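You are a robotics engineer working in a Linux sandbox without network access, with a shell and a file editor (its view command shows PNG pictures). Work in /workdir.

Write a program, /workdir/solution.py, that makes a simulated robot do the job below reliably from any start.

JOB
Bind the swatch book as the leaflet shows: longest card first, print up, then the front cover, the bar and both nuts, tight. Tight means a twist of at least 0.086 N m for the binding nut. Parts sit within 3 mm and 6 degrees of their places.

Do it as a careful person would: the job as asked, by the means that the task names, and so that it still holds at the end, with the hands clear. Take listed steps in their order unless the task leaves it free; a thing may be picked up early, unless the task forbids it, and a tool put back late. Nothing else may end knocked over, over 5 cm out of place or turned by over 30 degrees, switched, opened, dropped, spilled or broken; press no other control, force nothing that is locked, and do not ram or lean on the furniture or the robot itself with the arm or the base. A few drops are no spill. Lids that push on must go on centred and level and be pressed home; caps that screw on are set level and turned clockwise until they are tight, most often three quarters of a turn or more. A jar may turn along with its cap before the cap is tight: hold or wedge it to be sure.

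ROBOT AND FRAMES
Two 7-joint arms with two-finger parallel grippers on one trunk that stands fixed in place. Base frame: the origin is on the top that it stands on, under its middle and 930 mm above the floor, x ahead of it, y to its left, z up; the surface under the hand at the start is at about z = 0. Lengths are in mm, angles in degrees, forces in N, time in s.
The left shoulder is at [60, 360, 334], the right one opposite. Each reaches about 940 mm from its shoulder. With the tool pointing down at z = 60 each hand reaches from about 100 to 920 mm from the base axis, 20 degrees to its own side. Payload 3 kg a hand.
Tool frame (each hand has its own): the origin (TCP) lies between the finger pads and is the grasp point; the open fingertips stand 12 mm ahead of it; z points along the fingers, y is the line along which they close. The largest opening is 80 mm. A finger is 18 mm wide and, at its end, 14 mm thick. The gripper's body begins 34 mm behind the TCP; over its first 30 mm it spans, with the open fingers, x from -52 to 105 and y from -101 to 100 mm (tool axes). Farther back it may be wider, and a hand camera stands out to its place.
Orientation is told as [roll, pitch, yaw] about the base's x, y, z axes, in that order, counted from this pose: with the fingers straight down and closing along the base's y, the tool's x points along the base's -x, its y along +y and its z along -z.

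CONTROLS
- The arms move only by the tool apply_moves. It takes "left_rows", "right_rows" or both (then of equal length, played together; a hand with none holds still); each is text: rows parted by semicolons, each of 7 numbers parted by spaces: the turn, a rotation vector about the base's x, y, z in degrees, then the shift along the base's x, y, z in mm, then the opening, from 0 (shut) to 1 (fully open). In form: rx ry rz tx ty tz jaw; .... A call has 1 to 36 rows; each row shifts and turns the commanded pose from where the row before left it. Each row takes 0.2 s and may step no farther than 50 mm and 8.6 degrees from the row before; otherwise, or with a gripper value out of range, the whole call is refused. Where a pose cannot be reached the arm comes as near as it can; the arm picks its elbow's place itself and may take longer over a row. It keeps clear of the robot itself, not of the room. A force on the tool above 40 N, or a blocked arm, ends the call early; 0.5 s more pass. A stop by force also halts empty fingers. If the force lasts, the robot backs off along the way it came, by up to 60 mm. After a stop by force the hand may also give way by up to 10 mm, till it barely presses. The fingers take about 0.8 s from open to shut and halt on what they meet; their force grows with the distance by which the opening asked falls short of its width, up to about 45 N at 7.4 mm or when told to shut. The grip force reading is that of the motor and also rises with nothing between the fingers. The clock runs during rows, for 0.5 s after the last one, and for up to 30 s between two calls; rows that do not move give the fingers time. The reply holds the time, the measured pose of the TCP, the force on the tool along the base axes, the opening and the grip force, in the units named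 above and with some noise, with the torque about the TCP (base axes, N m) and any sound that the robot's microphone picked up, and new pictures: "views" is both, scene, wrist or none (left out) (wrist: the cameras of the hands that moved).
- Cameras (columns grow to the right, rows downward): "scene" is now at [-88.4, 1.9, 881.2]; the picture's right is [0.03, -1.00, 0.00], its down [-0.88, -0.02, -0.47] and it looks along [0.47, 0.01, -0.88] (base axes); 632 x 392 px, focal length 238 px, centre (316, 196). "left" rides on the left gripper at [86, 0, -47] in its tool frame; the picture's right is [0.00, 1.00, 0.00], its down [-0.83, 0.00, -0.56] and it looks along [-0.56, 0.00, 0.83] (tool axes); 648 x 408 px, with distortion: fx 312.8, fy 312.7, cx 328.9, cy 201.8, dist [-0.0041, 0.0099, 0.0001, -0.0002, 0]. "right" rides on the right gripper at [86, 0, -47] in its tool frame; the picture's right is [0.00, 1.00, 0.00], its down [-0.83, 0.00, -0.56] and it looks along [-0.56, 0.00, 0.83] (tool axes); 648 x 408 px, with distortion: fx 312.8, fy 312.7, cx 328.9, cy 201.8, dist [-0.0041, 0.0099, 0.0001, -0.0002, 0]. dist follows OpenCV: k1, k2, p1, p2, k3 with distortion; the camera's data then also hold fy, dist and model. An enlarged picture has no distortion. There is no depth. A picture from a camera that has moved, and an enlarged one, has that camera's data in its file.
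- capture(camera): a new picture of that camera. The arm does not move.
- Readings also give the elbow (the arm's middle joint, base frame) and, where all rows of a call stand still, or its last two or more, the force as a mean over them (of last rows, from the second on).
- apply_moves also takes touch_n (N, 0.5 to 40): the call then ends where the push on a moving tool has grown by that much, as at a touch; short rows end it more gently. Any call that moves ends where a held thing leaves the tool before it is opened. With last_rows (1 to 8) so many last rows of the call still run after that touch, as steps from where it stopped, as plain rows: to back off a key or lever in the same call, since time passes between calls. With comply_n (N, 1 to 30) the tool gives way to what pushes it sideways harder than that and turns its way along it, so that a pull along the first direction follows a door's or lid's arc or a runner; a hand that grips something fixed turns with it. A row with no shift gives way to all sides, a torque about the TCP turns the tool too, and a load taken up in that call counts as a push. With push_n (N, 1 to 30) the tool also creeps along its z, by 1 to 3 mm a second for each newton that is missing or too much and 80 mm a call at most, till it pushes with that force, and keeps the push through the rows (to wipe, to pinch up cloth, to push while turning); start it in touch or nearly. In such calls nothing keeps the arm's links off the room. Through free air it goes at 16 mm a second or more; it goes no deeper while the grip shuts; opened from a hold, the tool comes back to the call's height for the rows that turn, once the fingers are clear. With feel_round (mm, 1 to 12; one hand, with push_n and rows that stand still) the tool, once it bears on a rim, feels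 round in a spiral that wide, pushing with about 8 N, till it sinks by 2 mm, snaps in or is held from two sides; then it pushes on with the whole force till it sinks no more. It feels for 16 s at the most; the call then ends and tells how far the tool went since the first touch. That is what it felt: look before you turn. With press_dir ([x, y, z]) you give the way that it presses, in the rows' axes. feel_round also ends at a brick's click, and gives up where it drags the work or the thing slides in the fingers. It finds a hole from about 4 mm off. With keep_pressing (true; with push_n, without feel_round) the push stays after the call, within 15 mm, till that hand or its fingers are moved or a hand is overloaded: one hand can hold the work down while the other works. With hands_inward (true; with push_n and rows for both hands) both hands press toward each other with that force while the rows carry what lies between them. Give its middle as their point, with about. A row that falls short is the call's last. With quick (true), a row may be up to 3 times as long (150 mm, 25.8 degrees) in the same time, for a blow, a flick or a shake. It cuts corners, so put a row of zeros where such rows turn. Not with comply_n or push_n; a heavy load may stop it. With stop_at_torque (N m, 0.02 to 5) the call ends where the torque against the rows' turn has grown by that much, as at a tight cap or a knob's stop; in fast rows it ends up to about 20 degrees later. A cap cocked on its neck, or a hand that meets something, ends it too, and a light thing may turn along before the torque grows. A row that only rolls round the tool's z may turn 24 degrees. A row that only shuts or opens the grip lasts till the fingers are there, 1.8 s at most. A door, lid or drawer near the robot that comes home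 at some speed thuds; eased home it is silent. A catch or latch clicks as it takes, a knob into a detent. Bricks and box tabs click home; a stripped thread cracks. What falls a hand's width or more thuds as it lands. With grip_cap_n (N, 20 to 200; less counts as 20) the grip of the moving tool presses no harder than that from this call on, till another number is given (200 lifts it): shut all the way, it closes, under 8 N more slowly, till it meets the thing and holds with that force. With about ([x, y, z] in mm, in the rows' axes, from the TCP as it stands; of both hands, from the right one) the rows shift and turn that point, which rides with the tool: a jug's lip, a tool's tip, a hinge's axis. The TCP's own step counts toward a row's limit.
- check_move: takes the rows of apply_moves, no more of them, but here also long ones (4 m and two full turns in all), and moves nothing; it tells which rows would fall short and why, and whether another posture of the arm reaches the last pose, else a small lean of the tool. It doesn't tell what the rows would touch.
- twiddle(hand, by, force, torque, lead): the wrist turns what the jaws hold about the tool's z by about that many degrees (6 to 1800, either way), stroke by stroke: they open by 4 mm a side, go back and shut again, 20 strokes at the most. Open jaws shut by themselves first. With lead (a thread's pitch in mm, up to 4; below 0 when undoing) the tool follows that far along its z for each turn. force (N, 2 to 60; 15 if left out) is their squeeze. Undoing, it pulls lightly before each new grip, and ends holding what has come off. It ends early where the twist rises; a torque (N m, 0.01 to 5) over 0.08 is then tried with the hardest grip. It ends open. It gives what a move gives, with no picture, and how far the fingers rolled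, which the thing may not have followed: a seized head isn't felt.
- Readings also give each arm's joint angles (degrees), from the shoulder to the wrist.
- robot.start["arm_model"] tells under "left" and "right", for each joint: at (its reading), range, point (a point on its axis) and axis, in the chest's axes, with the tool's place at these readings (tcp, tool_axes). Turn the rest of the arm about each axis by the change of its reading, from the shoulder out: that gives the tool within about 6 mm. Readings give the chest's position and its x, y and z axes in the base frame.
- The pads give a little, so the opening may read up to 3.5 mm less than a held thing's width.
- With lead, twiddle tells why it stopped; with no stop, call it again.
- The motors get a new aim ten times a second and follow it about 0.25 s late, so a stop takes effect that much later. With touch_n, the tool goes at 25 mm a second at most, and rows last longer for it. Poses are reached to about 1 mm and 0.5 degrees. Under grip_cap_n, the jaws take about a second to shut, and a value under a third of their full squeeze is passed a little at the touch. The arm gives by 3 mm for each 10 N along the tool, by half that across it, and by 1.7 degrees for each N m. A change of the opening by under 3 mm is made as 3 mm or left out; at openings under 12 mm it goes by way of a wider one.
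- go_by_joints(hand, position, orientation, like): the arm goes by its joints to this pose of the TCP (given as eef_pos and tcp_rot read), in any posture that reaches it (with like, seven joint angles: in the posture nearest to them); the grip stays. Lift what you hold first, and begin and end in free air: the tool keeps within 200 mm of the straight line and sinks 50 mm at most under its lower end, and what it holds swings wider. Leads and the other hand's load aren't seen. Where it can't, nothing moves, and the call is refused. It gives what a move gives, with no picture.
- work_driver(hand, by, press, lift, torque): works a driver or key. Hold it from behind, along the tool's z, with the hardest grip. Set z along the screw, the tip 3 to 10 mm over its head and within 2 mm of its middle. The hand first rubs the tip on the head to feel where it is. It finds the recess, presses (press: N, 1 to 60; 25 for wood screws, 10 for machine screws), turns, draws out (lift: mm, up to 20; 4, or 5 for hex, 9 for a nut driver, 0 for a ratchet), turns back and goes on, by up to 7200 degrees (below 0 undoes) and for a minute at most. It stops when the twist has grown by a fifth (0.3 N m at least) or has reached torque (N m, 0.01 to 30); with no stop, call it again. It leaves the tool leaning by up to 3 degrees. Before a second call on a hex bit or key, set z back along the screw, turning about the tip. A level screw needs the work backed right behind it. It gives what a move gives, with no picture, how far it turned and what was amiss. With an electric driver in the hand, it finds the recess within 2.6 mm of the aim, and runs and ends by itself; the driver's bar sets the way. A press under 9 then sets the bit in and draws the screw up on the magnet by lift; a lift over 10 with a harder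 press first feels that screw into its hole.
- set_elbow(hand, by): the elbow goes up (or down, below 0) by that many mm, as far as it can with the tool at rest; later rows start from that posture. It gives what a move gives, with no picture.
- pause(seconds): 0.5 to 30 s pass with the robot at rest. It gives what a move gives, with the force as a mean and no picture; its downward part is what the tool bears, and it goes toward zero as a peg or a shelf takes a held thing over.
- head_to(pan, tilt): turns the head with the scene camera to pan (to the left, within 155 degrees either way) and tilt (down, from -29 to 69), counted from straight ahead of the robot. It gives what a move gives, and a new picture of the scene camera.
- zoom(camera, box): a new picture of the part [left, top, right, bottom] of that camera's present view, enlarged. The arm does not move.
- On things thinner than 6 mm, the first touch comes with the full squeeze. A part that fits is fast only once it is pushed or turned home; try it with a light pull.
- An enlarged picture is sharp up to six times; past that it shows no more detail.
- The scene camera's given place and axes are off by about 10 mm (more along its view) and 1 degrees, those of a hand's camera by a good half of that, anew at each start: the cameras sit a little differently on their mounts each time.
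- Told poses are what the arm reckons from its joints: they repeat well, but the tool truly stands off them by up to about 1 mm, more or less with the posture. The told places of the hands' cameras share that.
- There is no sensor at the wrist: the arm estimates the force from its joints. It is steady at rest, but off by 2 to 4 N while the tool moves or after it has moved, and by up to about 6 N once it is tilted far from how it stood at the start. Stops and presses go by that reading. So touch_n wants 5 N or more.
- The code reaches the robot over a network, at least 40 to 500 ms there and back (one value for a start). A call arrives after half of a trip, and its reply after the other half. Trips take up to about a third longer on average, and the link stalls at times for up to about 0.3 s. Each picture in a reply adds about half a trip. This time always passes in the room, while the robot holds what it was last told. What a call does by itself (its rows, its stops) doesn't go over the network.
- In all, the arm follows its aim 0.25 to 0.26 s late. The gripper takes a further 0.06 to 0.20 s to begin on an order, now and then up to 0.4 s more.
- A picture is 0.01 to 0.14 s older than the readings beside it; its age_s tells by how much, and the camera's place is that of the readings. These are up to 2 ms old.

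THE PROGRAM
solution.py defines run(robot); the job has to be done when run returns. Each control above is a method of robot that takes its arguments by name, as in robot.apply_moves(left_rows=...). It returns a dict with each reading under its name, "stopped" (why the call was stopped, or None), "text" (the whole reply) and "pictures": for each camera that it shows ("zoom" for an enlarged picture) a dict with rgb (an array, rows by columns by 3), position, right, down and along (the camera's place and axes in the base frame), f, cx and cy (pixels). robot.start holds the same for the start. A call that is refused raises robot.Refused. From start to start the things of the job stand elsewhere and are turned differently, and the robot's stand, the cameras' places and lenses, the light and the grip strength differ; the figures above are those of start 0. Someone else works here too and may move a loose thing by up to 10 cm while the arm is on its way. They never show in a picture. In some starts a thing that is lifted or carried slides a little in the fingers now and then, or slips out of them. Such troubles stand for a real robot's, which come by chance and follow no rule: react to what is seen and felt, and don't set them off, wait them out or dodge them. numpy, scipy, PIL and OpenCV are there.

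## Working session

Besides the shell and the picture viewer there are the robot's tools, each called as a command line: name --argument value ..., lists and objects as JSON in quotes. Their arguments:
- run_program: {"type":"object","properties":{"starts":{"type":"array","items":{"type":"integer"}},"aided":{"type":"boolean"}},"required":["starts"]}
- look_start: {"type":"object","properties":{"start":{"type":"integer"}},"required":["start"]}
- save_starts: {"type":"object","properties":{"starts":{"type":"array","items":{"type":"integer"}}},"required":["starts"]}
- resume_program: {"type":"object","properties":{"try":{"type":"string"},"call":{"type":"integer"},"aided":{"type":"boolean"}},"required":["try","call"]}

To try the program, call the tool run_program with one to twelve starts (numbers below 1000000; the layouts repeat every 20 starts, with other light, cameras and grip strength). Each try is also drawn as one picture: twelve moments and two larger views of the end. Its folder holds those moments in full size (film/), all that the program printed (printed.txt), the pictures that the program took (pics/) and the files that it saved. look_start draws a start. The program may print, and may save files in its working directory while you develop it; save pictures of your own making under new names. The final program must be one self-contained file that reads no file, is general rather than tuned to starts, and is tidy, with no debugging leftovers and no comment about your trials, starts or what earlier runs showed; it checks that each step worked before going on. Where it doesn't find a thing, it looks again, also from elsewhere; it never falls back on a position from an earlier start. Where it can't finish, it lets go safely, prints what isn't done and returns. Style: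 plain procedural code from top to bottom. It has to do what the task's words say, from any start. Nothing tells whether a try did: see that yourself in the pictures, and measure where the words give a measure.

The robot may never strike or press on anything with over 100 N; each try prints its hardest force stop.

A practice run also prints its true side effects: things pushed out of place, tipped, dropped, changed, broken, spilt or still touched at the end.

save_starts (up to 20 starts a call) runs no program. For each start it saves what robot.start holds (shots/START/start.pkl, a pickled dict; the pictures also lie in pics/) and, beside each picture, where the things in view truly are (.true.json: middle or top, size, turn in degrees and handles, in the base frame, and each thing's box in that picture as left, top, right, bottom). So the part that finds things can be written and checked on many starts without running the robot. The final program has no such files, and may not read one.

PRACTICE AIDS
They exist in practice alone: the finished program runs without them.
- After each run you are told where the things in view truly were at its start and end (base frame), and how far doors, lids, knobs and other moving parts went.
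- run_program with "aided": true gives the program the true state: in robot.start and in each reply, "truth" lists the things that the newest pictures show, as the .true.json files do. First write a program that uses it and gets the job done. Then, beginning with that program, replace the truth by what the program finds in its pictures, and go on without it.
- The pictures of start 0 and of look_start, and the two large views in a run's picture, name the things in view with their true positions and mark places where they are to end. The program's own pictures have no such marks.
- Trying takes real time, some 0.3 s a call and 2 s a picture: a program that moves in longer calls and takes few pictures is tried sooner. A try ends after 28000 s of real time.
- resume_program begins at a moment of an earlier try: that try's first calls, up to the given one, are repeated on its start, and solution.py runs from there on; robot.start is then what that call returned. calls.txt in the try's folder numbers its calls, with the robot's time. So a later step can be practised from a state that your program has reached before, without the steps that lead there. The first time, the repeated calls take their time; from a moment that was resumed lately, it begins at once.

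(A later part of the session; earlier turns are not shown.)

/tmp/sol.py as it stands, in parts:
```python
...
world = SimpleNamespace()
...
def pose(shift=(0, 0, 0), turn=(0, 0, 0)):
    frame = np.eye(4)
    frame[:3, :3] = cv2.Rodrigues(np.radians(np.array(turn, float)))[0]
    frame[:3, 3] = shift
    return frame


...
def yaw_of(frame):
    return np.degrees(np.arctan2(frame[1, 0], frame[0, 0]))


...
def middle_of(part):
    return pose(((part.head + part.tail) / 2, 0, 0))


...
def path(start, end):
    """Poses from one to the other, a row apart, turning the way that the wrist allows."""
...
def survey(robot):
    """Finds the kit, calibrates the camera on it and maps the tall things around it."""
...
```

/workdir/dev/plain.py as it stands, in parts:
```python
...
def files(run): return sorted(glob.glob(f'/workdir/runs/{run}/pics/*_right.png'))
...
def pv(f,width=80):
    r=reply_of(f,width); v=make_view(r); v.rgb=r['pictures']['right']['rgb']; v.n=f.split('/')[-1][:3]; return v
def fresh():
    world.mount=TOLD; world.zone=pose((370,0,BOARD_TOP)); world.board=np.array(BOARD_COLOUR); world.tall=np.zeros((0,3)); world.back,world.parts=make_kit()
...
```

View /workdir/runs/044_start181/film.png

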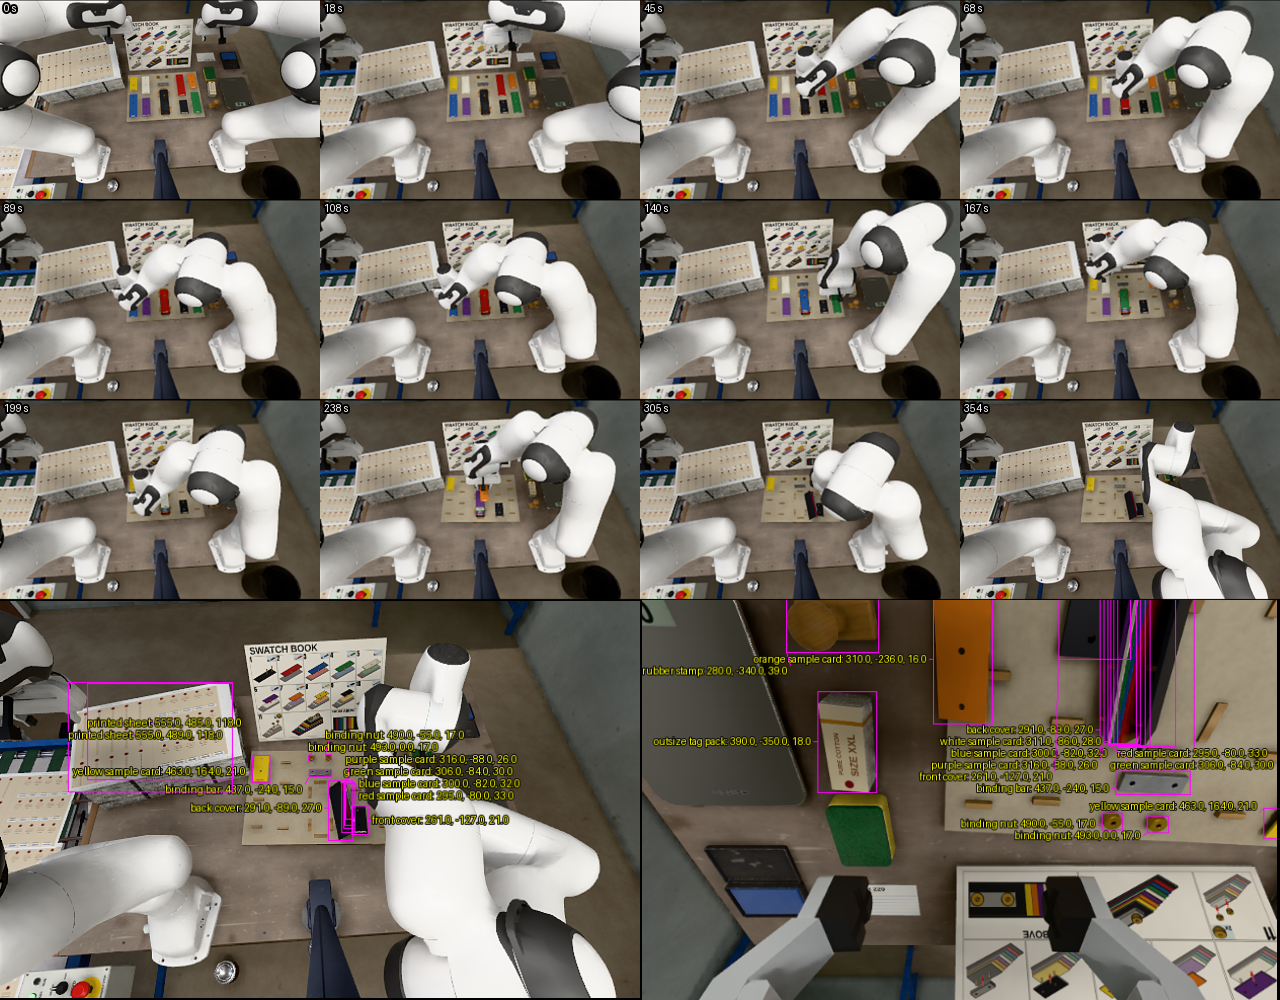

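View /tmp/m.png

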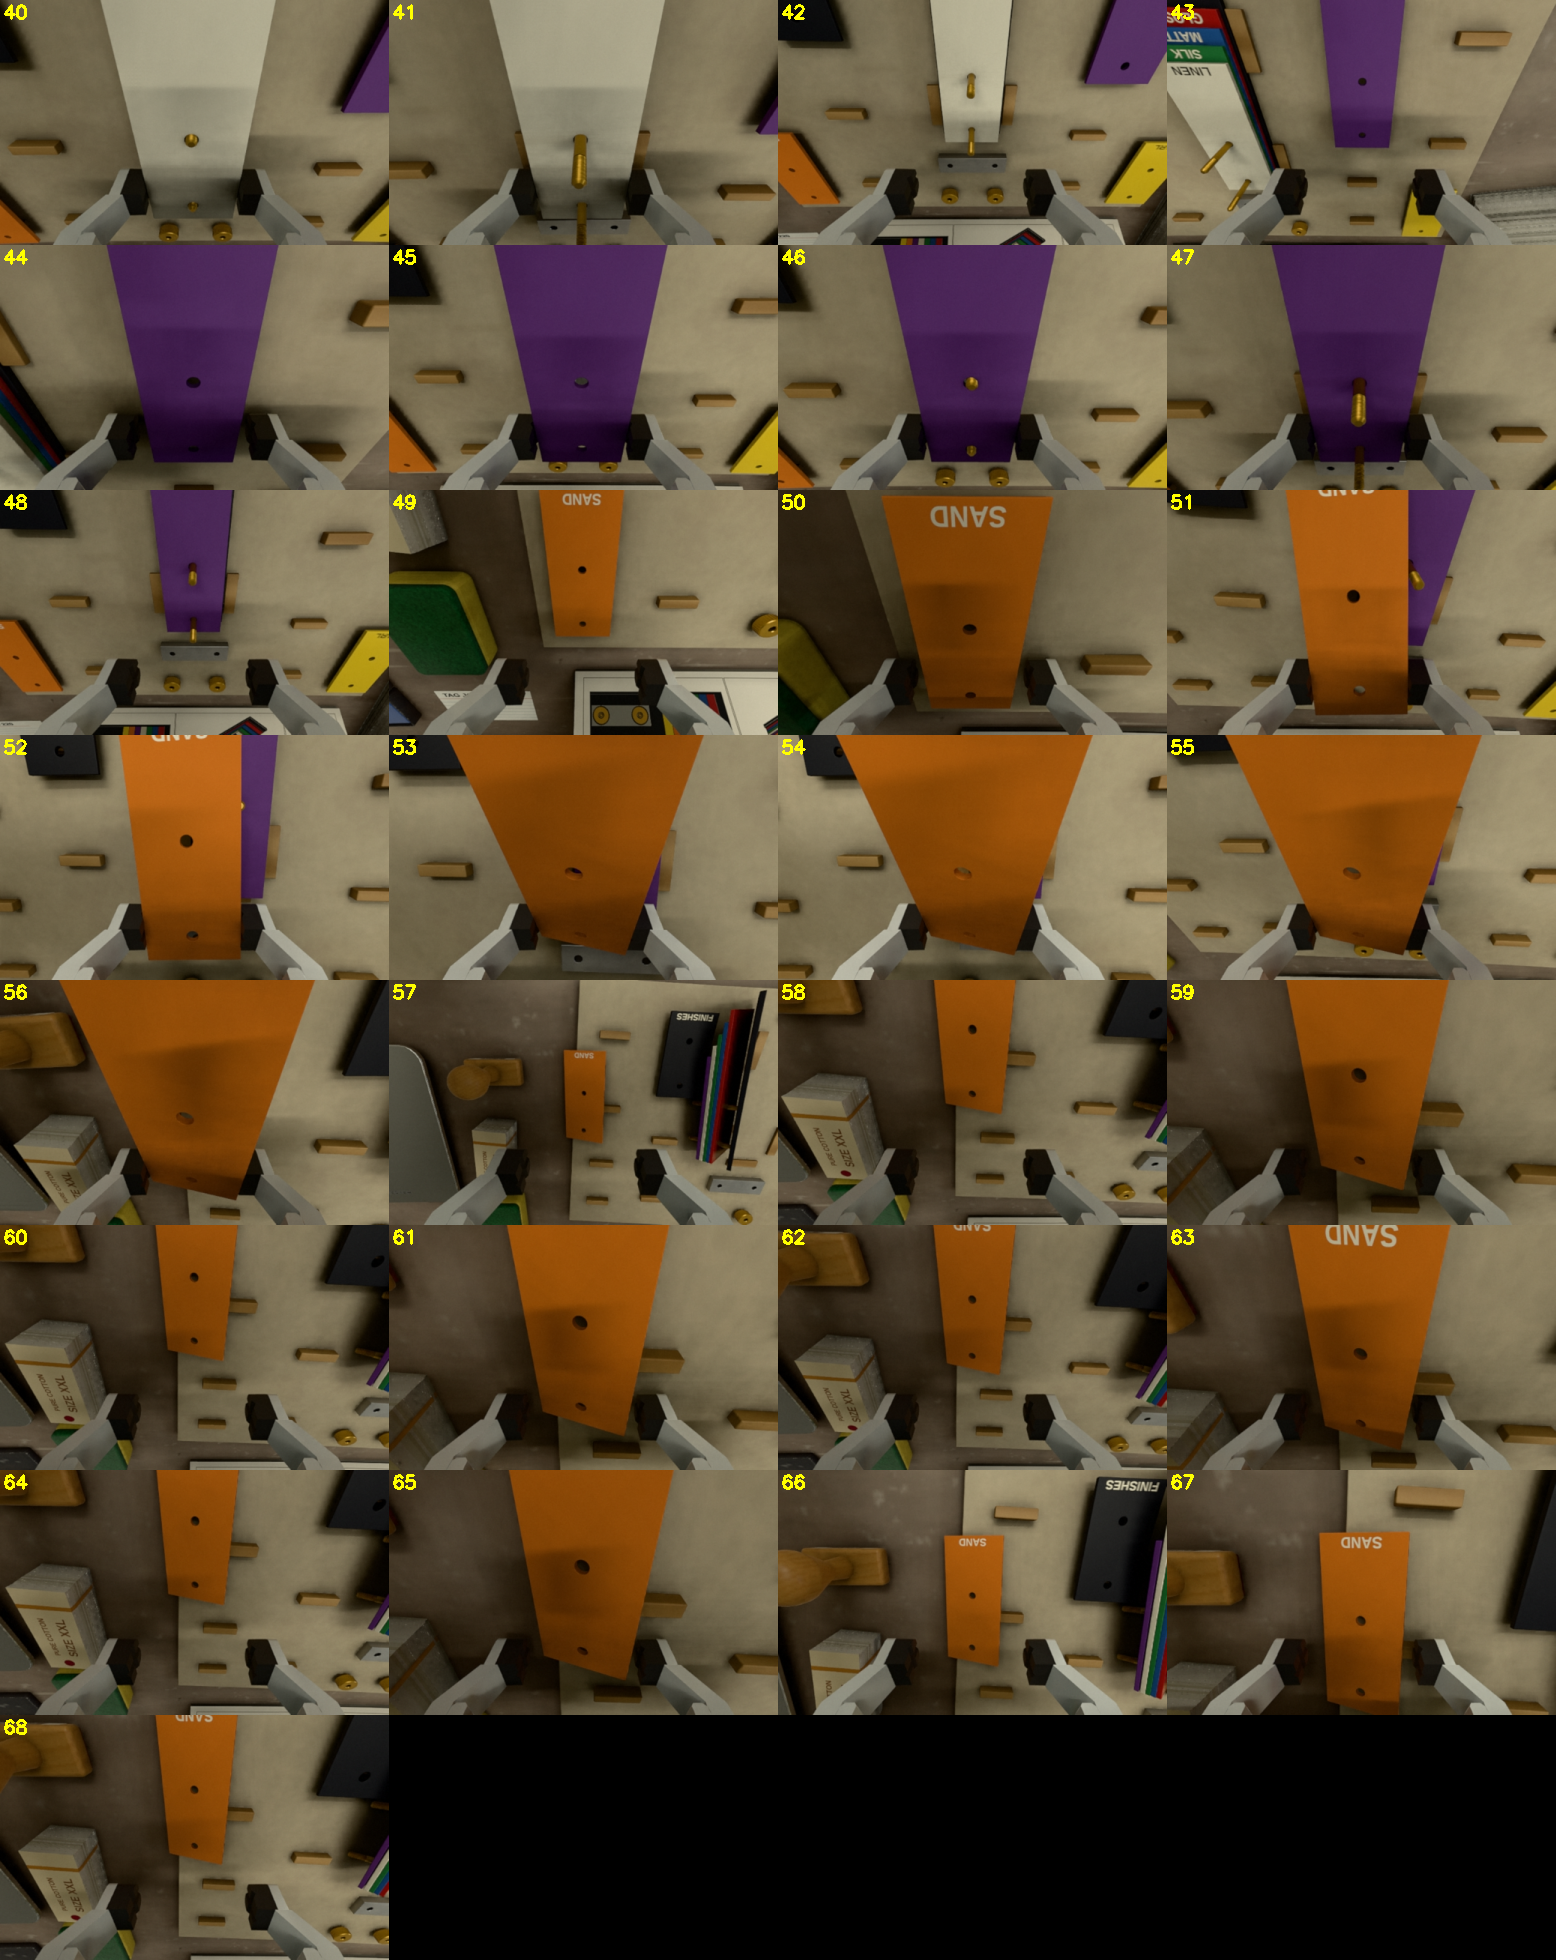

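```bash
cd /workdir; export OMP_NUM_THREADS=1; cat dev/drops.py dev/t_init.py dev/t_bar4.py; ls runs/044_start180/pics | tail -12; ls runs/044_start191/pics | tail -12; python3 - <<'E'
import cv2,glob,numpy as np
a=sorted(glob.glob('/workdir/runs/044_start180/pics/*_right.png'))[-3:]
b=sorted(glob.glob('/workdir/runs/044_start191/pics/*_right.png'))[-3:]
print(a,b)
r=[np.hstack([cv2.imread(f) for f in g]) for g in (a,b)]
cv2.imwrite('/tmp/m.png',np.vstack(r))
E
```

```text
# practice only: opens the fingers somewhere on the way to the posts, to exercise the recovery; no tightening
_rng = None; _dropped = []; _PROB = 0.9
_thread = thread
def thread(robot, part, held):
    world.cur = part
    try: return _thread(robot, part, held)
    finally: world.cur = None
_play = play
def play(robot, frames, **o):
    global _rng
    if _rng is None: _rng = np.random.default_rng(int(abs(robot.start['right_eef_pos'][1]) * 10) + int(robot.start['pictures']['right']['rgb'].sum() % 1000))
    step = (frames[-1] - frames[0])[:3, 3]
    cur = getattr(world, 'cur', None)
    if cur is not None and world.opening == 0 and norm(step[:2]) > 15 and _dropped.count(cur.name) < 1:
        _dropped.append(cur.name)
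        if _rng.random() < _PROB and cur.kind != 'nut':
            t = min(1, 0.15 + _rng.random() * 1.0)
            goal = frames[int(t * (len(frames) - 1))].copy(); goal[:3, 3] = frames[0][:3, 3] + t * step
            _play(robot, path(frames[0], goal))
            _p('DROP', cur.name, f'{t:.2f}')
            robot.apply_moves(right_rows=f'0 0 0 0 0 0 {min(80, span_of(cur) + 8) / 80};' * 2 + f'0 0 0 0 0 0 {min(80, span_of(cur) + 8) / 80}')
            world.reply = robot.apply_moves(right_rows=f'0 0 0 0 0 0 {span_of(cur) * 0.6 / 80}', views='wrist')
            _p('DROPPED', _truth(cur))
            return False
    return _play(robot, frames, **o)
def tighten(robot, part): return True
_place = place
def place(robot, part):
    if part.name == "purple card": raise _Stop
    return _place(robot, part)
import sys,pickle,time,os; os.system("cat src/a_head.py src/b_move.py > /tmp/sol.py"); sys.path.insert(0,"/tmp")
from sol import *
import sol as A
np.set_printoptions(precision=2,suppress=True,linewidth=200)
def reply(e): return {'right_eef_pos':e['pos'],'right_tcp_rot':e['rot'],'right_grip_width':e['width'],'pictures':{'right':e['pic']}}
def truths(log):
    T={}
    for e in log:
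        for t in e['truth']:
            if t['name']=='binding nut': T.setdefault('nuts',set()).add(tuple(t['centre']))
            else: T[t['name'].replace(' sample','').replace('binding ','')]=t
    return T
def err(p,frame,T):
    if frame is None: return np.full(4,np.nan)
    c=(frame@middle_of(p))[:3,3]
    if p.kind=='nut': t=min(T['nuts'],key=lambda t:norm(c[:2]-t[:2])); return np.r_[c-t-(0,0,6),0]
    t=T[p.name]; m=180 if p.kind=='bar' else 360
    return np.r_[c[:2]-t['centre'][:2],c[2]-11-p.rest,(yaw_of(frame)-t['yaw']-90+m/2)%m-m/2]
def init(s,verbose=True):
    d=pickle.load(open(f'runs/012_start{s}/log.pkl','rb')); log=d['log']; T=truths(log); R={e['tag']:reply(e) for e in log}
    world.mount=told_mount(d['start']); m0=world.mount; world.zone=pose((370,0,BOARD_TOP)); world.back,world.parts=make_kit(); allp=[world.back]+world.parts
    t0=time.process_time()
    v=make_view(R['first'])
    for p in allp: p.pose=detect(v,p)
    E=np.array([err(p,p.pose,T) for p in allp]); t1=time.process_time()
    E[:,:2]-=np.nanmedian(E[:,:2],0)
    if verbose: print(s,'first: max dev',np.max(abs(E),0),'t %.1f'%(t1-t0),end=' ')
    c=np.mean([(p.pose@middle_of(p))[:3,3] for p in allp if p.pose is not None and p.kind=='card'],0); world.zone=pose((c[0],c[1],BOARD_TOP))
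    views=[make_view(R[k]) for k in ('s3','s1','s2','y0','y90','y180lean')]
    ok=calibrate(views); t2=time.process_time()
    dm=inv(m0)@world.mount
    E=np.array([err(p,p.pose,T) for p in allp[:10]])
    if verbose: print('cal',ok,dm[:3,3],turn_of(dm),'t %.1f'%(t2-t1),'mean',E.mean(0),'sd',E.std(0))
    return R,T,views
if __name__=='__main__':
  for s in map(int,sys.argv[1:]):
    R,T,views=init(s)
    for tag,k in (('white',3),('red',0),('cover',7),('nuts',8),('nuts',9),('nuts',10)):
        v=make_view(R[tag]); p=world.parts[k]
        print('    ',p.name.ljust(12),err(p,track(v,p,p.pose,LEVEL),T),err(p,f:=track(v,p,p.pose,LOOSE),T),None if f is None else tilt_of(f).round(1))
def crop(view,part,frame,half,k,reach=2):
    rgb=np.clip(np.exp(view.log)-25,0,255).astype(np.uint8) if not hasattr(view,'rgb') else view.rgb
    c=project(view,carry(frame,[0,0,-part.thick/2])); x0,y0=np.round(c).astype(int)-half
    M=np.array([[k,0,(-x0+.5)*k-.5],[0,k,(-y0+.5)*k-.5]],float)
    im=cv2.warpAffine(np.ascontiguousarray(rgb[...,::-1]),M,(2*half[0]*k,2*half[1]*k),flags=cv2.INTER_CUBIC)
    t=trace_edges(view,part,frame,reach)
    for p in project(view,carry(frame,t.points)): cv2.circle(im,tuple(np.round(M@np.r_[p,1]).astype(int)),1,(255,255,0),-1)
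    for p in t.pixels: cv2.circle(im,tuple(np.round(M@np.r_[p,1]).astype(int)),1,(0,0,255),-1)
    return im
"""bar pictures at the grasp in plain tries: how well each group of edges agrees"""
import sys; sys.path.insert(0,'/workdir/dev')
from plain import *
def do_survey(run):
    fs=files(run); fresh(); it=iter(fs[1:])
    sol.look_from=lambda robot,station: pv(next(it))
    keep=sol.tall_things; sol.tall_things=lambda v: np.zeros((1,3))
    ok=sol.survey(None); sol.tall_things=keep
    return fs,ok
def shares(v,p,fr):
    t=trace_edges(v,p,fr,3); h=t.groups[abs(misfit(t,fr))<0.9]
    return [f'{(h==g).sum()}/{(t.sought==g).sum()}' for g in range(3)]
cases=[]
for run in sys.argv[1:]:
    fs,ok=do_survey(run); bar=part_named('bar')
    tools=[tool_of(reply_of(f)) for f in fs]
    first=next(k for k,t in enumerate(tools) if k>50 and abs(abs(yaw_of(t@pose(turn=(0,180,0))))-90)<8 and 78<t[2,3]<88 and abs(t[1,3]-world.back.pose[1,3])<5)
    k=first-1; ks=[]
    while True:
        if tools[k][2,3]<30 and abs(tools[k][1,3]-world.back.pose[1,3])<95 and tools[k][0,3]>world.back.pose[0,3]+30: ks.append(k)
        if 108<tools[k][2,3]<116: break
        k-=1
    for k in ks[::-1]:
        hv=pv(fs[k-1]); g=tools[k]@inv(hand_at((0,0,5.5),90)); g=level_at(g,19)
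        fr=track(hv,bar,g)
        if fr is None: print(run,k,'no hover fit'); continue
        v=pv(fs[k]); o=track(v,bar,fr); f2,s=fit(v,bar,fr,LEVEL)
        print(run,k,tools[k][:3,3].round(0),'ok' if o is not None else 'NONE',round(s,2),shares(v,bar,f2),np.round(gap(fr,f2),1),flush=True)
        cases.append((run,k,fs[k],fr,world.mount.copy(),world.zone.copy(),world.board.copy()))
pickle.dump(cases,open('/tmp/bar_grasps.pkl','wb'))
056_right.json
056_right.png
059_right.json
059_right.png
062_right.json
062_right.png
067_right.json
067_right.png
070_right.json
070_right.png
073_right.json
073_right.png
166_right.json
166_right.png
168_right.json
168_right.png
170_right.json
170_right.png
175_right.json
175_right.png
178_right.json
178_right.png
180_right.json
180_right.png
['/workdir/runs/044_start180/pics/067_right.png', '/workdir/runs/044_start180/pics/070_right.png', '/workdir/runs/044_start180/pics/073_right.png'] ['/workdir/runs/044_start191/pics/175_right.png', '/workdir/runs/044_start191/pics/178_right.png', '/workdir/runs/044_start191/pics/180_right.png']
```

View /tmp/m.png

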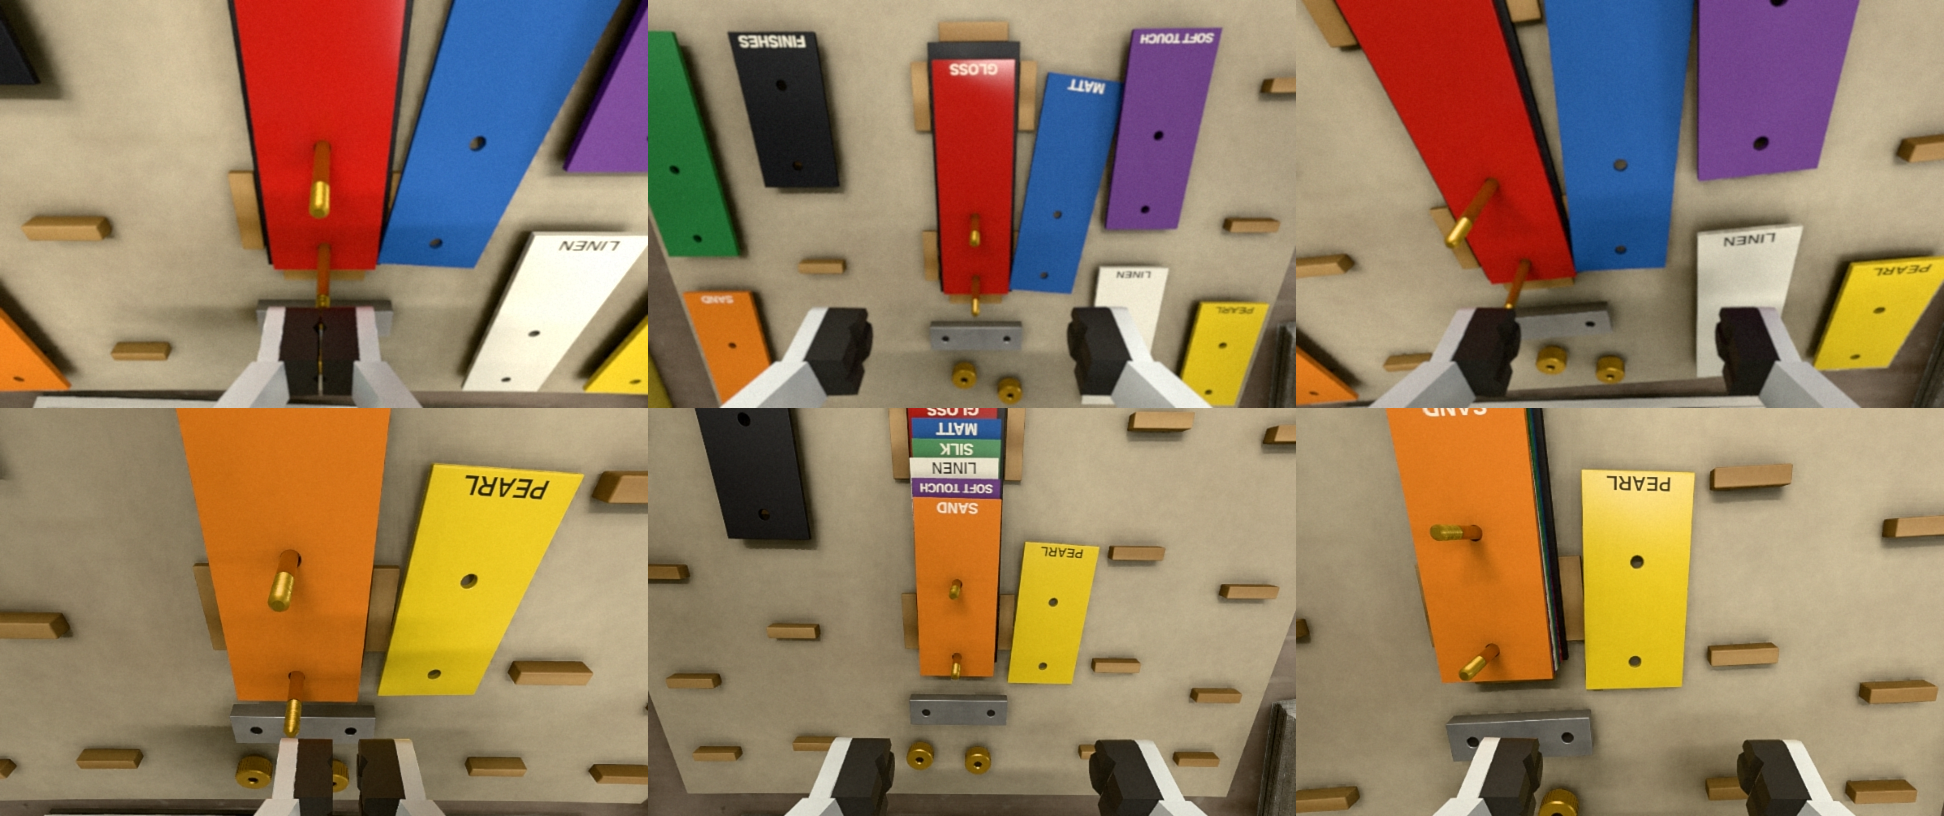

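```bash
cd /workdir; export OMP_NUM_THREADS=1; cat > dev/mkstate.py <<'E'
"""rebuilds the surveyed world of a plain try from its pictures"""
import sys; sys.path.insert(0,'/workdir/dev')
from plain import *
def do_survey(run):
    fs=files(run); fresh(); it=iter(fs[1:])
    sol.look_from=lambda robot,station: pv(next(it))
    ok=sol.survey(None)
    return fs,ok
if __name__=='__main__':
  for run in sys.argv[1:]:
    fs,ok=do_survey(run)
    st=dict(mount=world.mount,zone=world.zone,board=world.board,tall=world.tall.astype(np.float32),back=world.back.pose,
            poses=[p.pose for p in world.parts],homes=[p.home for p in world.parts])
    pickle.dump(st,open(f'/workdir/dev/state_{run}.pkl','wb'))
    print(run,ok,len(world.tall),world.back.pose[:3,3],yaw_of(world.back.pose))
    for p in world.parts:
        o=inv(world.back.pose)@p.pose@middle_of(p); print('  ',p.name.ljust(12),o[:3,3].round(0),round(yaw_of(o),1))
E
(python3 dev/mkstate.py 044_start180 044_start181 > /tmp/a.txt &  python3 dev/mkstate.py 044_start191 044_start187 > /tmp/b.txt; wait); cat /tmp/a.txt /tmp/b.txt; grep -l DROPPED runs/*/trace.txt | tr '\n' ' '
```

```text
044_start180 True 19007 [371.85   5.53  15.  ] 0.15033134646123986
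   red card     [  63. -112.    7.] -0.1
   blue card    [-62. 190.   7.] -0.1
   green card   [ -67. -190.    7.] -0.0
   white card   [ 78. 112.   7.] -0.0
   purple card  [-77. 112.   7.] -0.0
   orange card  [  88. -190.    7.] 0.1
   yellow card  [ 93. 189.   7.] 0.1
   front cover  [ -92. -112.    7.] 0.1
   bar          [77. -0.  4.] -90.1
   outer nut    [130.  27.   8.] -0.2
   inner nut    [114. -10.   8.] -0.2
044_start181 True 20140 [371.17 -44.12  15.  ] 0.04171779613035706
   red card     [  63. -112.    7.] 0.1
   blue card    [-62. 190.   7.] 0.1
   green card   [ -66. -190.    7.] 0.0
   white card   [ 78. 112.   7.] 0.1
   purple card  [-77. 112.   7.] 0.0
   orange card  [  88. -190.    7.] -0.1
   yellow card  [ 93. 190.   7.] -0.0
   front cover  [ -91. -112.    7.] 0.0
   bar          [78.  0.  4.] -90.0
   outer nut    [123.  25.   8.] -0.0
   inner nut    [123. -31.   8.] -0.0
044_start191 True 17725 [372.9  -94.49  15.  ] 0.023752948425182965
   red card     [  63. -112.    7.] -0.1
   blue card    [-62. 190.   7.] 0.1
   green card   [ -67. -190.    7.] -0.0
   white card   [ 78. 112.   7.] 0.0
   purple card  [-77. 112.   7.] -0.1
   orange card  [  88. -190.    7.] -0.2
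   yellow card  [ 93. 190.   7.] -0.0
   front cover  [ -92. -112.    7.] -0.1
   bar          [78.  0.  4.] -90.0
   outer nut    [128.  15.   8.] -0.0
   inner nut    [123. -30.   8.] -0.0
044_start187 True 16820 [373.34   4.69  15.  ] -0.02631259444738055
   red card     [  63. -112.    7.] -0.1
   blue card    [-62. 190.   7.] 0.0
   green card   [ -67. -190.    7.] -0.1
   white card   [ 78. 112.   7.] 0.1
   purple card  [-77. 112.   7.] -0.0
   orange card  [  88. -190.    7.] 0.0
   yellow card  [ 93. 190.   7.] 0.1
   front cover  [ -91. -112.    7.] 0.0
   bar          [86. 19.  4.] -111.2
   outer nut    [139.  24.   8.] 0.0
   inner nut    [147. -24.   8.] 0.0
runs/019_start56/trace.txt runs/019_start61/trace.txt runs/019_start71/trace.txt runs/019_start72/trace.txt runs/019_start75/trace.txt runs/019_start78/trace.txt runs/020_start62/trace.txt runs/020_start63/trace.txt runs/020_start64/trace.txt runs/020_start76/trace.txt runs/020_start91/trace.txt runs/020_start92/trace.txt runs/021_start65/trace.txt runs/021_start66/trace.txt runs/021_start67/trace.txt runs/021_start95/trace.txt runs/025_start129/trace.txt runs/025_start132/trace.txt runs/025_start136/trace.txt runs/026_start132/trace.txt runs/026_start133/trace.txt runs/026_start136/trace.txt 
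```

```bash
cd /workdir; for f in $(grep -l DROPPED runs/*/trace.txt); do echo == $f; grep -E "DROP|=====|SHOVED|LAID" $f | cut -c1-130; done | head -230
```

```text
== runs/019_start56/trace.txt
    place =========== red card True book [372.2 -44.8  15. ] [0.  0.  0.3] (1.2s)
    place =========== blue card True book [372.7 -44.8  15. ] [0.  0.  0.3] (0.9s)
    place =========== green card True book [372.7 -44.8  15. ] [0.  0.  0.3] (0.9s)
DROP white card lift 5 7
DROPPED T[450.0, 67.0, 21.0] -90.0 0
    place =========== white card True book [372.7 -44.8  15. ] [0.  0.  0.3] (1.2s)
    place =========== purple card True book [372.7 -44.8  15. ] [0.  0.  0.3] (1.0s)
    place =========== orange card True book [372.7 -44.5  15. ] [0.  0.  0.3] (1.1s)
DROP yellow card lift 5 7
DROPPED T[464.0, 144.0, 21.0] -89.0 0
    place =========== yellow card True book [372.9 -44.6  15. ] [0.  0.  0.3] (54.8s)
    place =========== front cover True book [372.9 -44.6  15. ] [0.  0.  0.3] (0.7s)
DROP bar carry 6 13
DROPPED T[439.0, -34.0, 15.0] 19.0 0
    place =========== bar True book [372.9 -44.6  15. ] [0.  0.  0.3] (1.7s)
DROP outer nut carry 6 10
DROPPED T[524.0, -20.0, 17.0] -90.0 0 T[452.0, -53.0, 17.0] -90.0 180
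    place =========== outer nut False book [372.9 -44.6  15. ] [0.  0.  0.3] (12.6s)
== runs/019_start61/trace.txt
    place =========== red card True book [372.8 -44.7  15. ] [0.  0.  0.1] (0.9s)
    place =========== blue card True book [372.8 -44.7  15. ] [0.  0.  0.1] (0.8s)
DROP green card carry 2 6
DROPPED T[323.0, -119.0, 18.0] -94.0 15
    place =========== green card False book [372.8 -44.7  15. ] [0.  0.  0.1] (5.1s)
== runs/019_start71/trace.txt
    place =========== red card True book [371.5 -95.4  15. ] [ 0.   0.  -0.2] (0.9s)
    place =========== blue card True book [371.5 -95.4  15. ] [ 0.   0.  -0.2] (0.9s)
    place =========== green card True book [371.1 -95.4  15. ] [ 0.   0.  -0.2] (0.9s)
    place =========== white card True book [371.2 -95.4  15. ] [ 0.   0.  -0.2] (0.9s)
    place =========== purple card True book [371.2 -95.4  15. ] [ 0.   0.  -0.2] (0.7s)
DROP orange card carry 2 7
DROPPED T[410.0, -194.0, 19.0] -89.0 6
    place =========== orange card True book [372.  -96.1  15. ] [ 0.   0.  -0.2] (2.3s)
DROP yellow card carry 3 7
DROPPED T[397.0, -28.0, 13.0] -90.0 0
    place =========== yellow card False book [372.  -96.1  15. ] [ 0.   0.  -0.2] (4.7s)
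== runs/019_start72/trace.txt
DROP red card carry 2 5
DROPPED T[379.0, -147.0, 17.0] -90.0 3
    place =========== red card True book [371.6 -95.2  15. ] [ 0.   0.  -0.1] (2.5s)
    place =========== blue card True book [371.6 -95.2  15. ] [ 0.   0.  -0.1] (0.9s)
    place =========== green card True book [371.6 -95.2  15. ] [ 0.   0.  -0.1] (0.9s)
    place =========== white card True book [371.6 -95.2  15. ] [ 0.   0.  -0.1] (0.8s)
    place =========== purple card True book [371.6 -95.1  15. ] [ 0.   0.  -0.1] (0.9s)
    place =========== orange card True book [371.6 -95.1  15. ] [ 0.   0.  -0.1] (0.9s)
DROP yellow card lift 2 4
DROPPED T[360.0, -95.0, 34.0] -90.0 0
    place =========== yellow card True book [371.6 -95.1  15. ] [ 0.   0.  -0.1] (3.9s)
    place =========== front cover True book [371.6 -95.1  15. ] [ 0.   0.  -0.1] (0.8s)
DROP bar carry 7 13
DROPPED T[465.0, -56.0, 15.0] -154.0 180
    place =========== bar True book [371.6 -95.1  15. ] [ 0.   0.  -0.1] (1.6s)
    place =========== outer nut True book [371.6 -95.1  15. ] [ 0.   0.  -0.1] (0.5s)
DROP inner nut carry 1 5
DROPPED T[452.0, -77.0, 17.0] -90.0 0 T[396.0, -95.0, 58.0] -90.0 0
    place =========== inner nut True book [371.6 -95.1  15. ] [ 0.   0.  -0.1] (1.1s)
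== runs/019_start75/trace.txt
    place =========== red card True book [372.  -94.9  15. ] [ 0.  0. -0.] (0.9s)
DROP blue card carry 3 6
DROPPED T[325.0, -22.0, 19.0] -90.0 16
    place =========== blue card False book [372.  -94.9  15. ] [ 0.  0. -0.] (8.4s)
== runs/019_start78/trace.txt
DROP red card carry 3 5
DROPPED T[333.0, 93.0, 38.0] -90.0 68
    place =========== red card False book [371.8 105.   15. ] [0.  0.  0.1] (5.5s)
== runs/020_start62/trace.txt
    place =========== red card True book [372.    4.8  15. ] [ 0.  0. -0.] (1.9s)
DROP blue card 0.98
DROPPED T[329.0, 29.0, 20.0] -80.0 11
    lay_down LAID blue card [334.7   8.9  22. ] [0.  0.  0.1] (0.0s)
    lay_down LAID blue card [309.7 194.8  22. ] [ 0.   0.  -0.2] (0.1s)
    place =========== blue card True book [371.8   4.8  15. ] [ 0.  0. -0.] (7.5s)
    place =========== green card True book [371.8   4.7  15. ] [ 0.  0. -0.] (2.0s)
DROP white card 0.56
DROPPED T[392.0, 56.0, 17.0] -90.0 4
    lay_down LAID white card [391.6  55.2  22. ] [0.  0.  0.1] (0.0s)
    place =========== white card True book [371.8   4.7  15. ] [ 0.  0. -0.] (3.2s)
    place =========== purple card True book [371.8   4.7  15. ] [ 0.  0. -0.] (2.3s)
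DROP orange card 0.08
DROPPED T[452.0, -170.0, 21.0] -90.0 0
    lay_down LAID orange card [ 451.9 -169.6   22. ] [0.  0.  0.1] (0.0s)
    place =========== orange card True book [371.8   4.7  15. ] [ 0.  0. -0.] (3.9s)
    lay_down LAID yellow card [449.9 116.5  22. ] [0.  0.  0.3] (0.1s)
    place =========== yellow card True book [371.8   4.7  15. ] [ 0.  0. -0.] (4.0s)
    place =========== front cover True book [371.8   4.7  15. ] [ 0.  0. -0.] (2.2s)
    place =========== bar True book [371.8   4.7  15. ] [ 0.  0. -0.] (0.8s)
== runs/020_start63/trace.txt
    place =========== red card True book [372.    4.9  15. ] [ 0.   0.  -0.1] (2.0s)
    place =========== blue card True book [372.    4.9  15. ] [ 0.   0.  -0.1] (2.0s)
DROP green card 1.00
DROPPED T[340.0, 5.0, 42.0] -92.0 16
    lay_down LAID green card [339.4   5.4  22. ] [ 0.   0.  -0.1] (0.0s)
    lay_down LAID green card [ 435.  -107.2   22. ] [ 0.   0.  -0.4] (0.1s)
    lay_down LAID green card [310.6 195.1  22. ] [ 0.   0.  -0.1] (1.9s)
    lay_down LAID green card [ 434.2 -107.1   22. ] [ 0.  0. -0.] (0.1s)
    lay_down LAID green card [310.5 194.6  22. ] [ 0.   0.  -0.1] (0.1s)
    lay_down LAID green card [ 435.2 -107.    22. ] [ 0.   0.  -0.3] (1.9s)
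    lay_down LAID green card [310.9 194.4  22. ] [0.  0.  0.1] (0.1s)
    lay_down LAID green card [ 434.9 -107.3   22. ] [ 0.   0.  -0.1] (0.1s)
    lay_down LAID green card [310.3 194.6  22. ] [ 0.   0.  -0.2] (2.2s)
    place =========== green card False book [372.    4.9  15. ] [ 0.   0.  -0.1] (70.1s)
== runs/020_start64/trace.txt
    place =========== red card True book [372.2  55.8  15. ] [0.  0.  0.3] (2.0s)
    place =========== blue card True book [372.2  55.8  15. ] [0.  0.  0.3] (1.9s)
DROP green card 0.73
DROPPED T[332.0, 5.0, 15.0] -89.0 5
    lay_down LAID green card [330.9   4.8  22. ] [0.  0.  0.6] (0.0s)
    shove SHOVED green card [370.    5.3  15.8] [ 5.1 -0.4  1.2] (7.9s)
    shove SHOVED green card [396.2   3.6  15.5] [ 5.1 -0.3  0.4] (8.0s)
    shove SHOVED green card [469.6   0.8  15.6] [ 5.  -0.4  0.4] (7.6s)
    lay_down LAID green card [435.9 -55.8  22. ] [0.  0.  0.3] (0.1s)
    place =========== green card True book [372.2  55.8  15. ] [0.  0.  0.3] (33.0s)
DROP white card 0.11
DROPPED T[439.0, 155.0, 21.0] -89.0 0
    lay_down LAID white card [439.7 155.3  22. ] [0.  0.  0.1] (0.0s)
    place =========== white card True book [371.9  55.8  15. ] [0.  0.  0.3] (3.4s)
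    place =========== purple card True book [371.9  55.8  15. ] [0.  0.  0.3] (2.4s)
    place =========== orange card True book [371.9  55.7  15. ] [0.  0.  0.3] (2.3s)
    lay_down LAID yellow card [448.9 167.9  22. ] [0.  0.  0.3] (0.1s)
DROP yellow card 0.18
DROPPED T[433.0, 144.0, 18.0] -89.0 7
    lay_down LAID yellow card [433.1 147.5  22. ] [0.  0.  0.1] (0.0s)
    place =========== yellow card True book [371.5  55.7  15. ] [0.  0.  0.3] (5.4s)
DROP front cover 0.18
DROPPED T[296.0, -35.0, 19.0] -89.0 15
    lay_down LAID front cover [296.  -35.7  22. ] [0.  0.  0.3] (0.0s)
    shove SHOVED front cover [356.2 -13.8  14.2] [-0.6 -2.3 -0.2] (7.6s)
    shove SHOVED front cover [229.5 -13.3  13.4] [-0.4 -0.  -0.1] (9.3s)
    lay_down LAID front cover [280.7 -56.1  22. ] [0.  0.  0.4] (0.1s)
    place =========== front cover True book [371.6  55.7  15. ] [0.  0.  0.3] (27.9s)
DROP bar 0.22
DROPPED T[448.0, 57.0, 15.0] 33.0 0
    lay_down LAID bar [446.2  59.3  19. ] [  0.    0.  -51.1] (0.0s)
    place =========== bar True book [371.6  55.7  15. ] [0.  0.  0.3] (2.5s)
== runs/020_start76/trace.txt
    place =========== red card True book [371.7 -44.7  15. ] [0.  0.  0.1] (1.9s)
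    place =========== blue card True book [372.2 -44.7  15. ] [0.  0.  0.1] (1.9s)
DROP green card 1.00
DROPPED T[340.0, -44.0, 42.0] -91.0 16
    lay_down LAID green card [339.5 -45.3  22. ] [0.  0.  0.2] (0.0s)
    place =========== green card True book [372.2 -44.7  15. ] [0.  0.  0.1] (8.7s)
    lay_down LAID white card [450.1  67.   22. ] [0.  0.  0.1] (0.0s)
DROP white card 0.70
DROPPED T[378.0, -5.0, 20.0] -90.0 19
    lay_down LAID white card [376.8 -11.7  22. ] [0.  0.  0.1] (0.0s)
    shove SHOVED white card [403.6  -4.9  21.5] [-19.9  -0.   -0.4] (6.0s)
    shove SHOVED white card [422.1   0.2  20.7] [-16.7   0.1  -0.3] (6.7s)
    shove SHOVED white card [439.7   5.5  18.7] [-12.1  -0.2   1.4] (7.1s)
    shove SHOVED white card [406.    8.9  18.4] [-12.1   0.1   2.2] (6.6s)
    shove SHOVED white card [388.2  11.5  18. ] [-12.    0.    1.8] (7.7s)
    shove SHOVED white card [423.   14.4  17.8] [-11.9  -0.    1.4] (8.0s)
    place =========== white card False book [372.2 -44.7  15. ] [0.  0.  0.1] (55.1s)
== runs/020_start91/trace.txt
DROP red card 1.00
DROPPED T[330.0, -95.0, 17.0] -90.0 0
    lay_down LAID red card [329.6 -94.9  22. ] [0.  0.  0.1] (0.0s)
    place =========== red card True book [371.5 -95.   15. ] [0.  0.  0.1] (1.9s)
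    place =========== blue card True book [371.5 -95.   15. ] [0.  0.  0.1] (2.1s)
    place =========== green card True book [371.5 -94.5  15. ] [0.  0.  0.1] (2.2s)
    place =========== white card True book [371.5 -94.5  15. ] [0.  0.  0.1] (2.1s)
DROP purple card 0.95
DROPPED T[347.0, -83.0, 47.0] -89.0 53
    lay_down LAID purple card [347.1 -87.5  22. ] [0.  0.  0.3] (0.0s)
    shove SHOVED purple card [393.4 -47.4  16.4] [-5.6 -0.1 -1.2] (6.9s)
    shove SHOVED purple card [494.5 -46.4  16.2] [-5.6 -0.1 -0.5] (7.7s)
    place =========== purple card True book [371.5 -94.9  15. ] [0.  0.  0.1] (21.6s)
DROP orange card 0.81
DROPPED T[374.0, -132.0, 24.0] -90.0 30
    lay_down LAID orange card [ 374.6 -131.8   22. ] [0.  0.  0.1] (0.0s)
    shove SHOVED orange card [ 400.  -133.5   25.2] [29.9 -0.  -0.2] (8.6s)
    shove SHOVED orange card [ 422.8 -140.8   23.8] [24.3 -0.1 -0.1] (9.3s)
    place =========== orange card True book [371.5 -94.9  15. ] [0.  0.  0.1] (27.3s)
    lay_down LAID yellow card [449.6  17.   22. ] [0.  0.  0.4] (0.1s)
DROP yellow card 0.20
DROPPED T[433.0, -6.0, 18.0] -87.0 7
    lay_down LAID yellow card [432.1  -4.8  22. ] [0.  0.  0.3] (0.0s)
    place =========== yellow card True book [371.5 -94.9  15. ] [0.  0.  0.1] (5.8s)
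    place =========== front cover True book [371.5 -94.9  15. ] [0.  0.  0.1] (2.4s)
DROP bar 1.00
DROPPED T[371.0, -95.0, 42.0] 91.0 0
    lay_down LAID bar [371.7 -94.6  19. ] [0.  0.  0.4] (0.0s)
    place =========== bar True book [371.5 -94.9  15. ] [0.  0.  0.1] (4.2s)
== runs/020_start92/trace.txt
DROP red card 1.00
DROPPED T[331.0, -95.0, 39.0] -90.0 17
    lay_down LAID red card [329.2 -94.7  22. ] [0.  0.  0.1] (0.0s)
    place =========== red card True book [371.5 -94.6  15. ] [0.  0.  0.1] (12.8s)
DROP blue card 1.00
DROPPED T[335.0, -96.0, 41.0] -88.0 17
    lay_down LAID blue card [335.4 -93.4  22. ] [0.  0.  0.1] (0.0s)
    place =========== blue card True book [373.  -94.6  15. ] [0.  0.  0.1] (12.6s)
    place =========== green card True book [372.8 -94.6  15. ] [0.  0.  0.1] (2.4s)
    place =========== white card True book [372.8 -94.6  15. ] [0.  0.  0.1] (2.4s)
    place =========== purple card True book [372.1 -94.6  15. ] [0.  0.  0.1] (2.4s)
    place =========== orange card True book [372.1 -94.6  15. ] [0.  0.  0.1] (2.3s)
    lay_down LAID yellow card [448.6  17.3  22. ] [0.  0.  0.2] (0.1s)
    place =========== yellow card True book [372.1 -95.   15. ] [0.  0.  0.1] (4.1s)
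    place =========== front cover True book [372.1 -95.   15. ] [0.  0.  0.1] (2.5s)
DROP bar 0.39
DROPPED T[435.0, -88.0, 15.0] -5.0 0
    lay_down LAID bar [419.9 -95.3  19. ] [  0.    0.  -59.8] (0.0s)
    place =========== bar True book [372.1 -95.   15. ] [0.  0.  0.1] (2.2s)
== runs/021_start65/trace.txt
DROP red card 1.00
DROPPED T[330.0, -45.0, 35.0] -90.0 11
    lay_down LAID red card [330.1 -45.1  32.8] [ -0.  -14.9   0.1] (0.7s)
    place =========== red card True book [372.4 -46.6  15. ] [0. 0. 0.] (8.0s)
    place =========== blue card True book [372.4 -45.6  15. ] [0. 0. 0.] (2.0s)
DROP green card 0.26
DROPPED T[314.0, -194.0, 20.0] -88.0 18
    lay_down LAID green card [ 313.4 -194.6   21.4] [19.9 -0.2  2.1] (0.8s)
    shove SHOVED green card [ 272.7 -195.9   21.5] [19.9 -0.   1.6] (13.2s)
    shove SHOVED green card [ 227.5 -196.8   21.7] [19.9 -0.3  0.8] (14.0s)
    shove SHOVED green card [ 228.2 -196.7   21.7] [20.   0.2  0.7] (12.6s)
    shove SHOVED green card [ 228.  -196.4   20.3] [16.9 -0.2  0.9] (12.7s)
    shove SHOVED green card [ 228.3 -196.7   21.6] [19.9  0.3  0.6] (14.2s)
    shove SHOVED green card [ 227.9 -196.8   20.6] [19.9 -0.4  1. ] (14.7s)
    shove SHOVED green card [ 227.8 -196.7   20.8] [19.9 -0.3  0.9] (13.9s)
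    shove SHOVED green card [ 228.2 -196.4   21. ] [20.   0.1  1. ] (13.5s)
    shove SHOVED green card [ 228.1 -196.8   21.2] [20.  -0.3  0.7] (14.0s)
    shove SHOVED green card [ 227.8 -196.7   20.7] [19.9 -0.4  0.9] (13.8s)
    shove SHOVED green card [ 228.  -196.8   20.7] [19.9 -0.4  1. ] (14.5s)
    place =========== green card False book [372.4 -45.6  15. ] [0. 0. 0.] (166.6s)
== runs/021_start66/trace.txt
DROP red card 0.75
DROPPED T[356.0, -23.0, 16.0] -90.0 3
    lay_down LAID red card [358.7 -22.7  14.8] [0.  0.1 0.2] (0.6s)
    lay_down LAID red card [ 435.  -105.5   21.5] [ 0.  -0.   0.1] (0.9s)
    place =========== red card True book [371.7   4.9  15. ] [0. 0. 0.] (11.4s)
```

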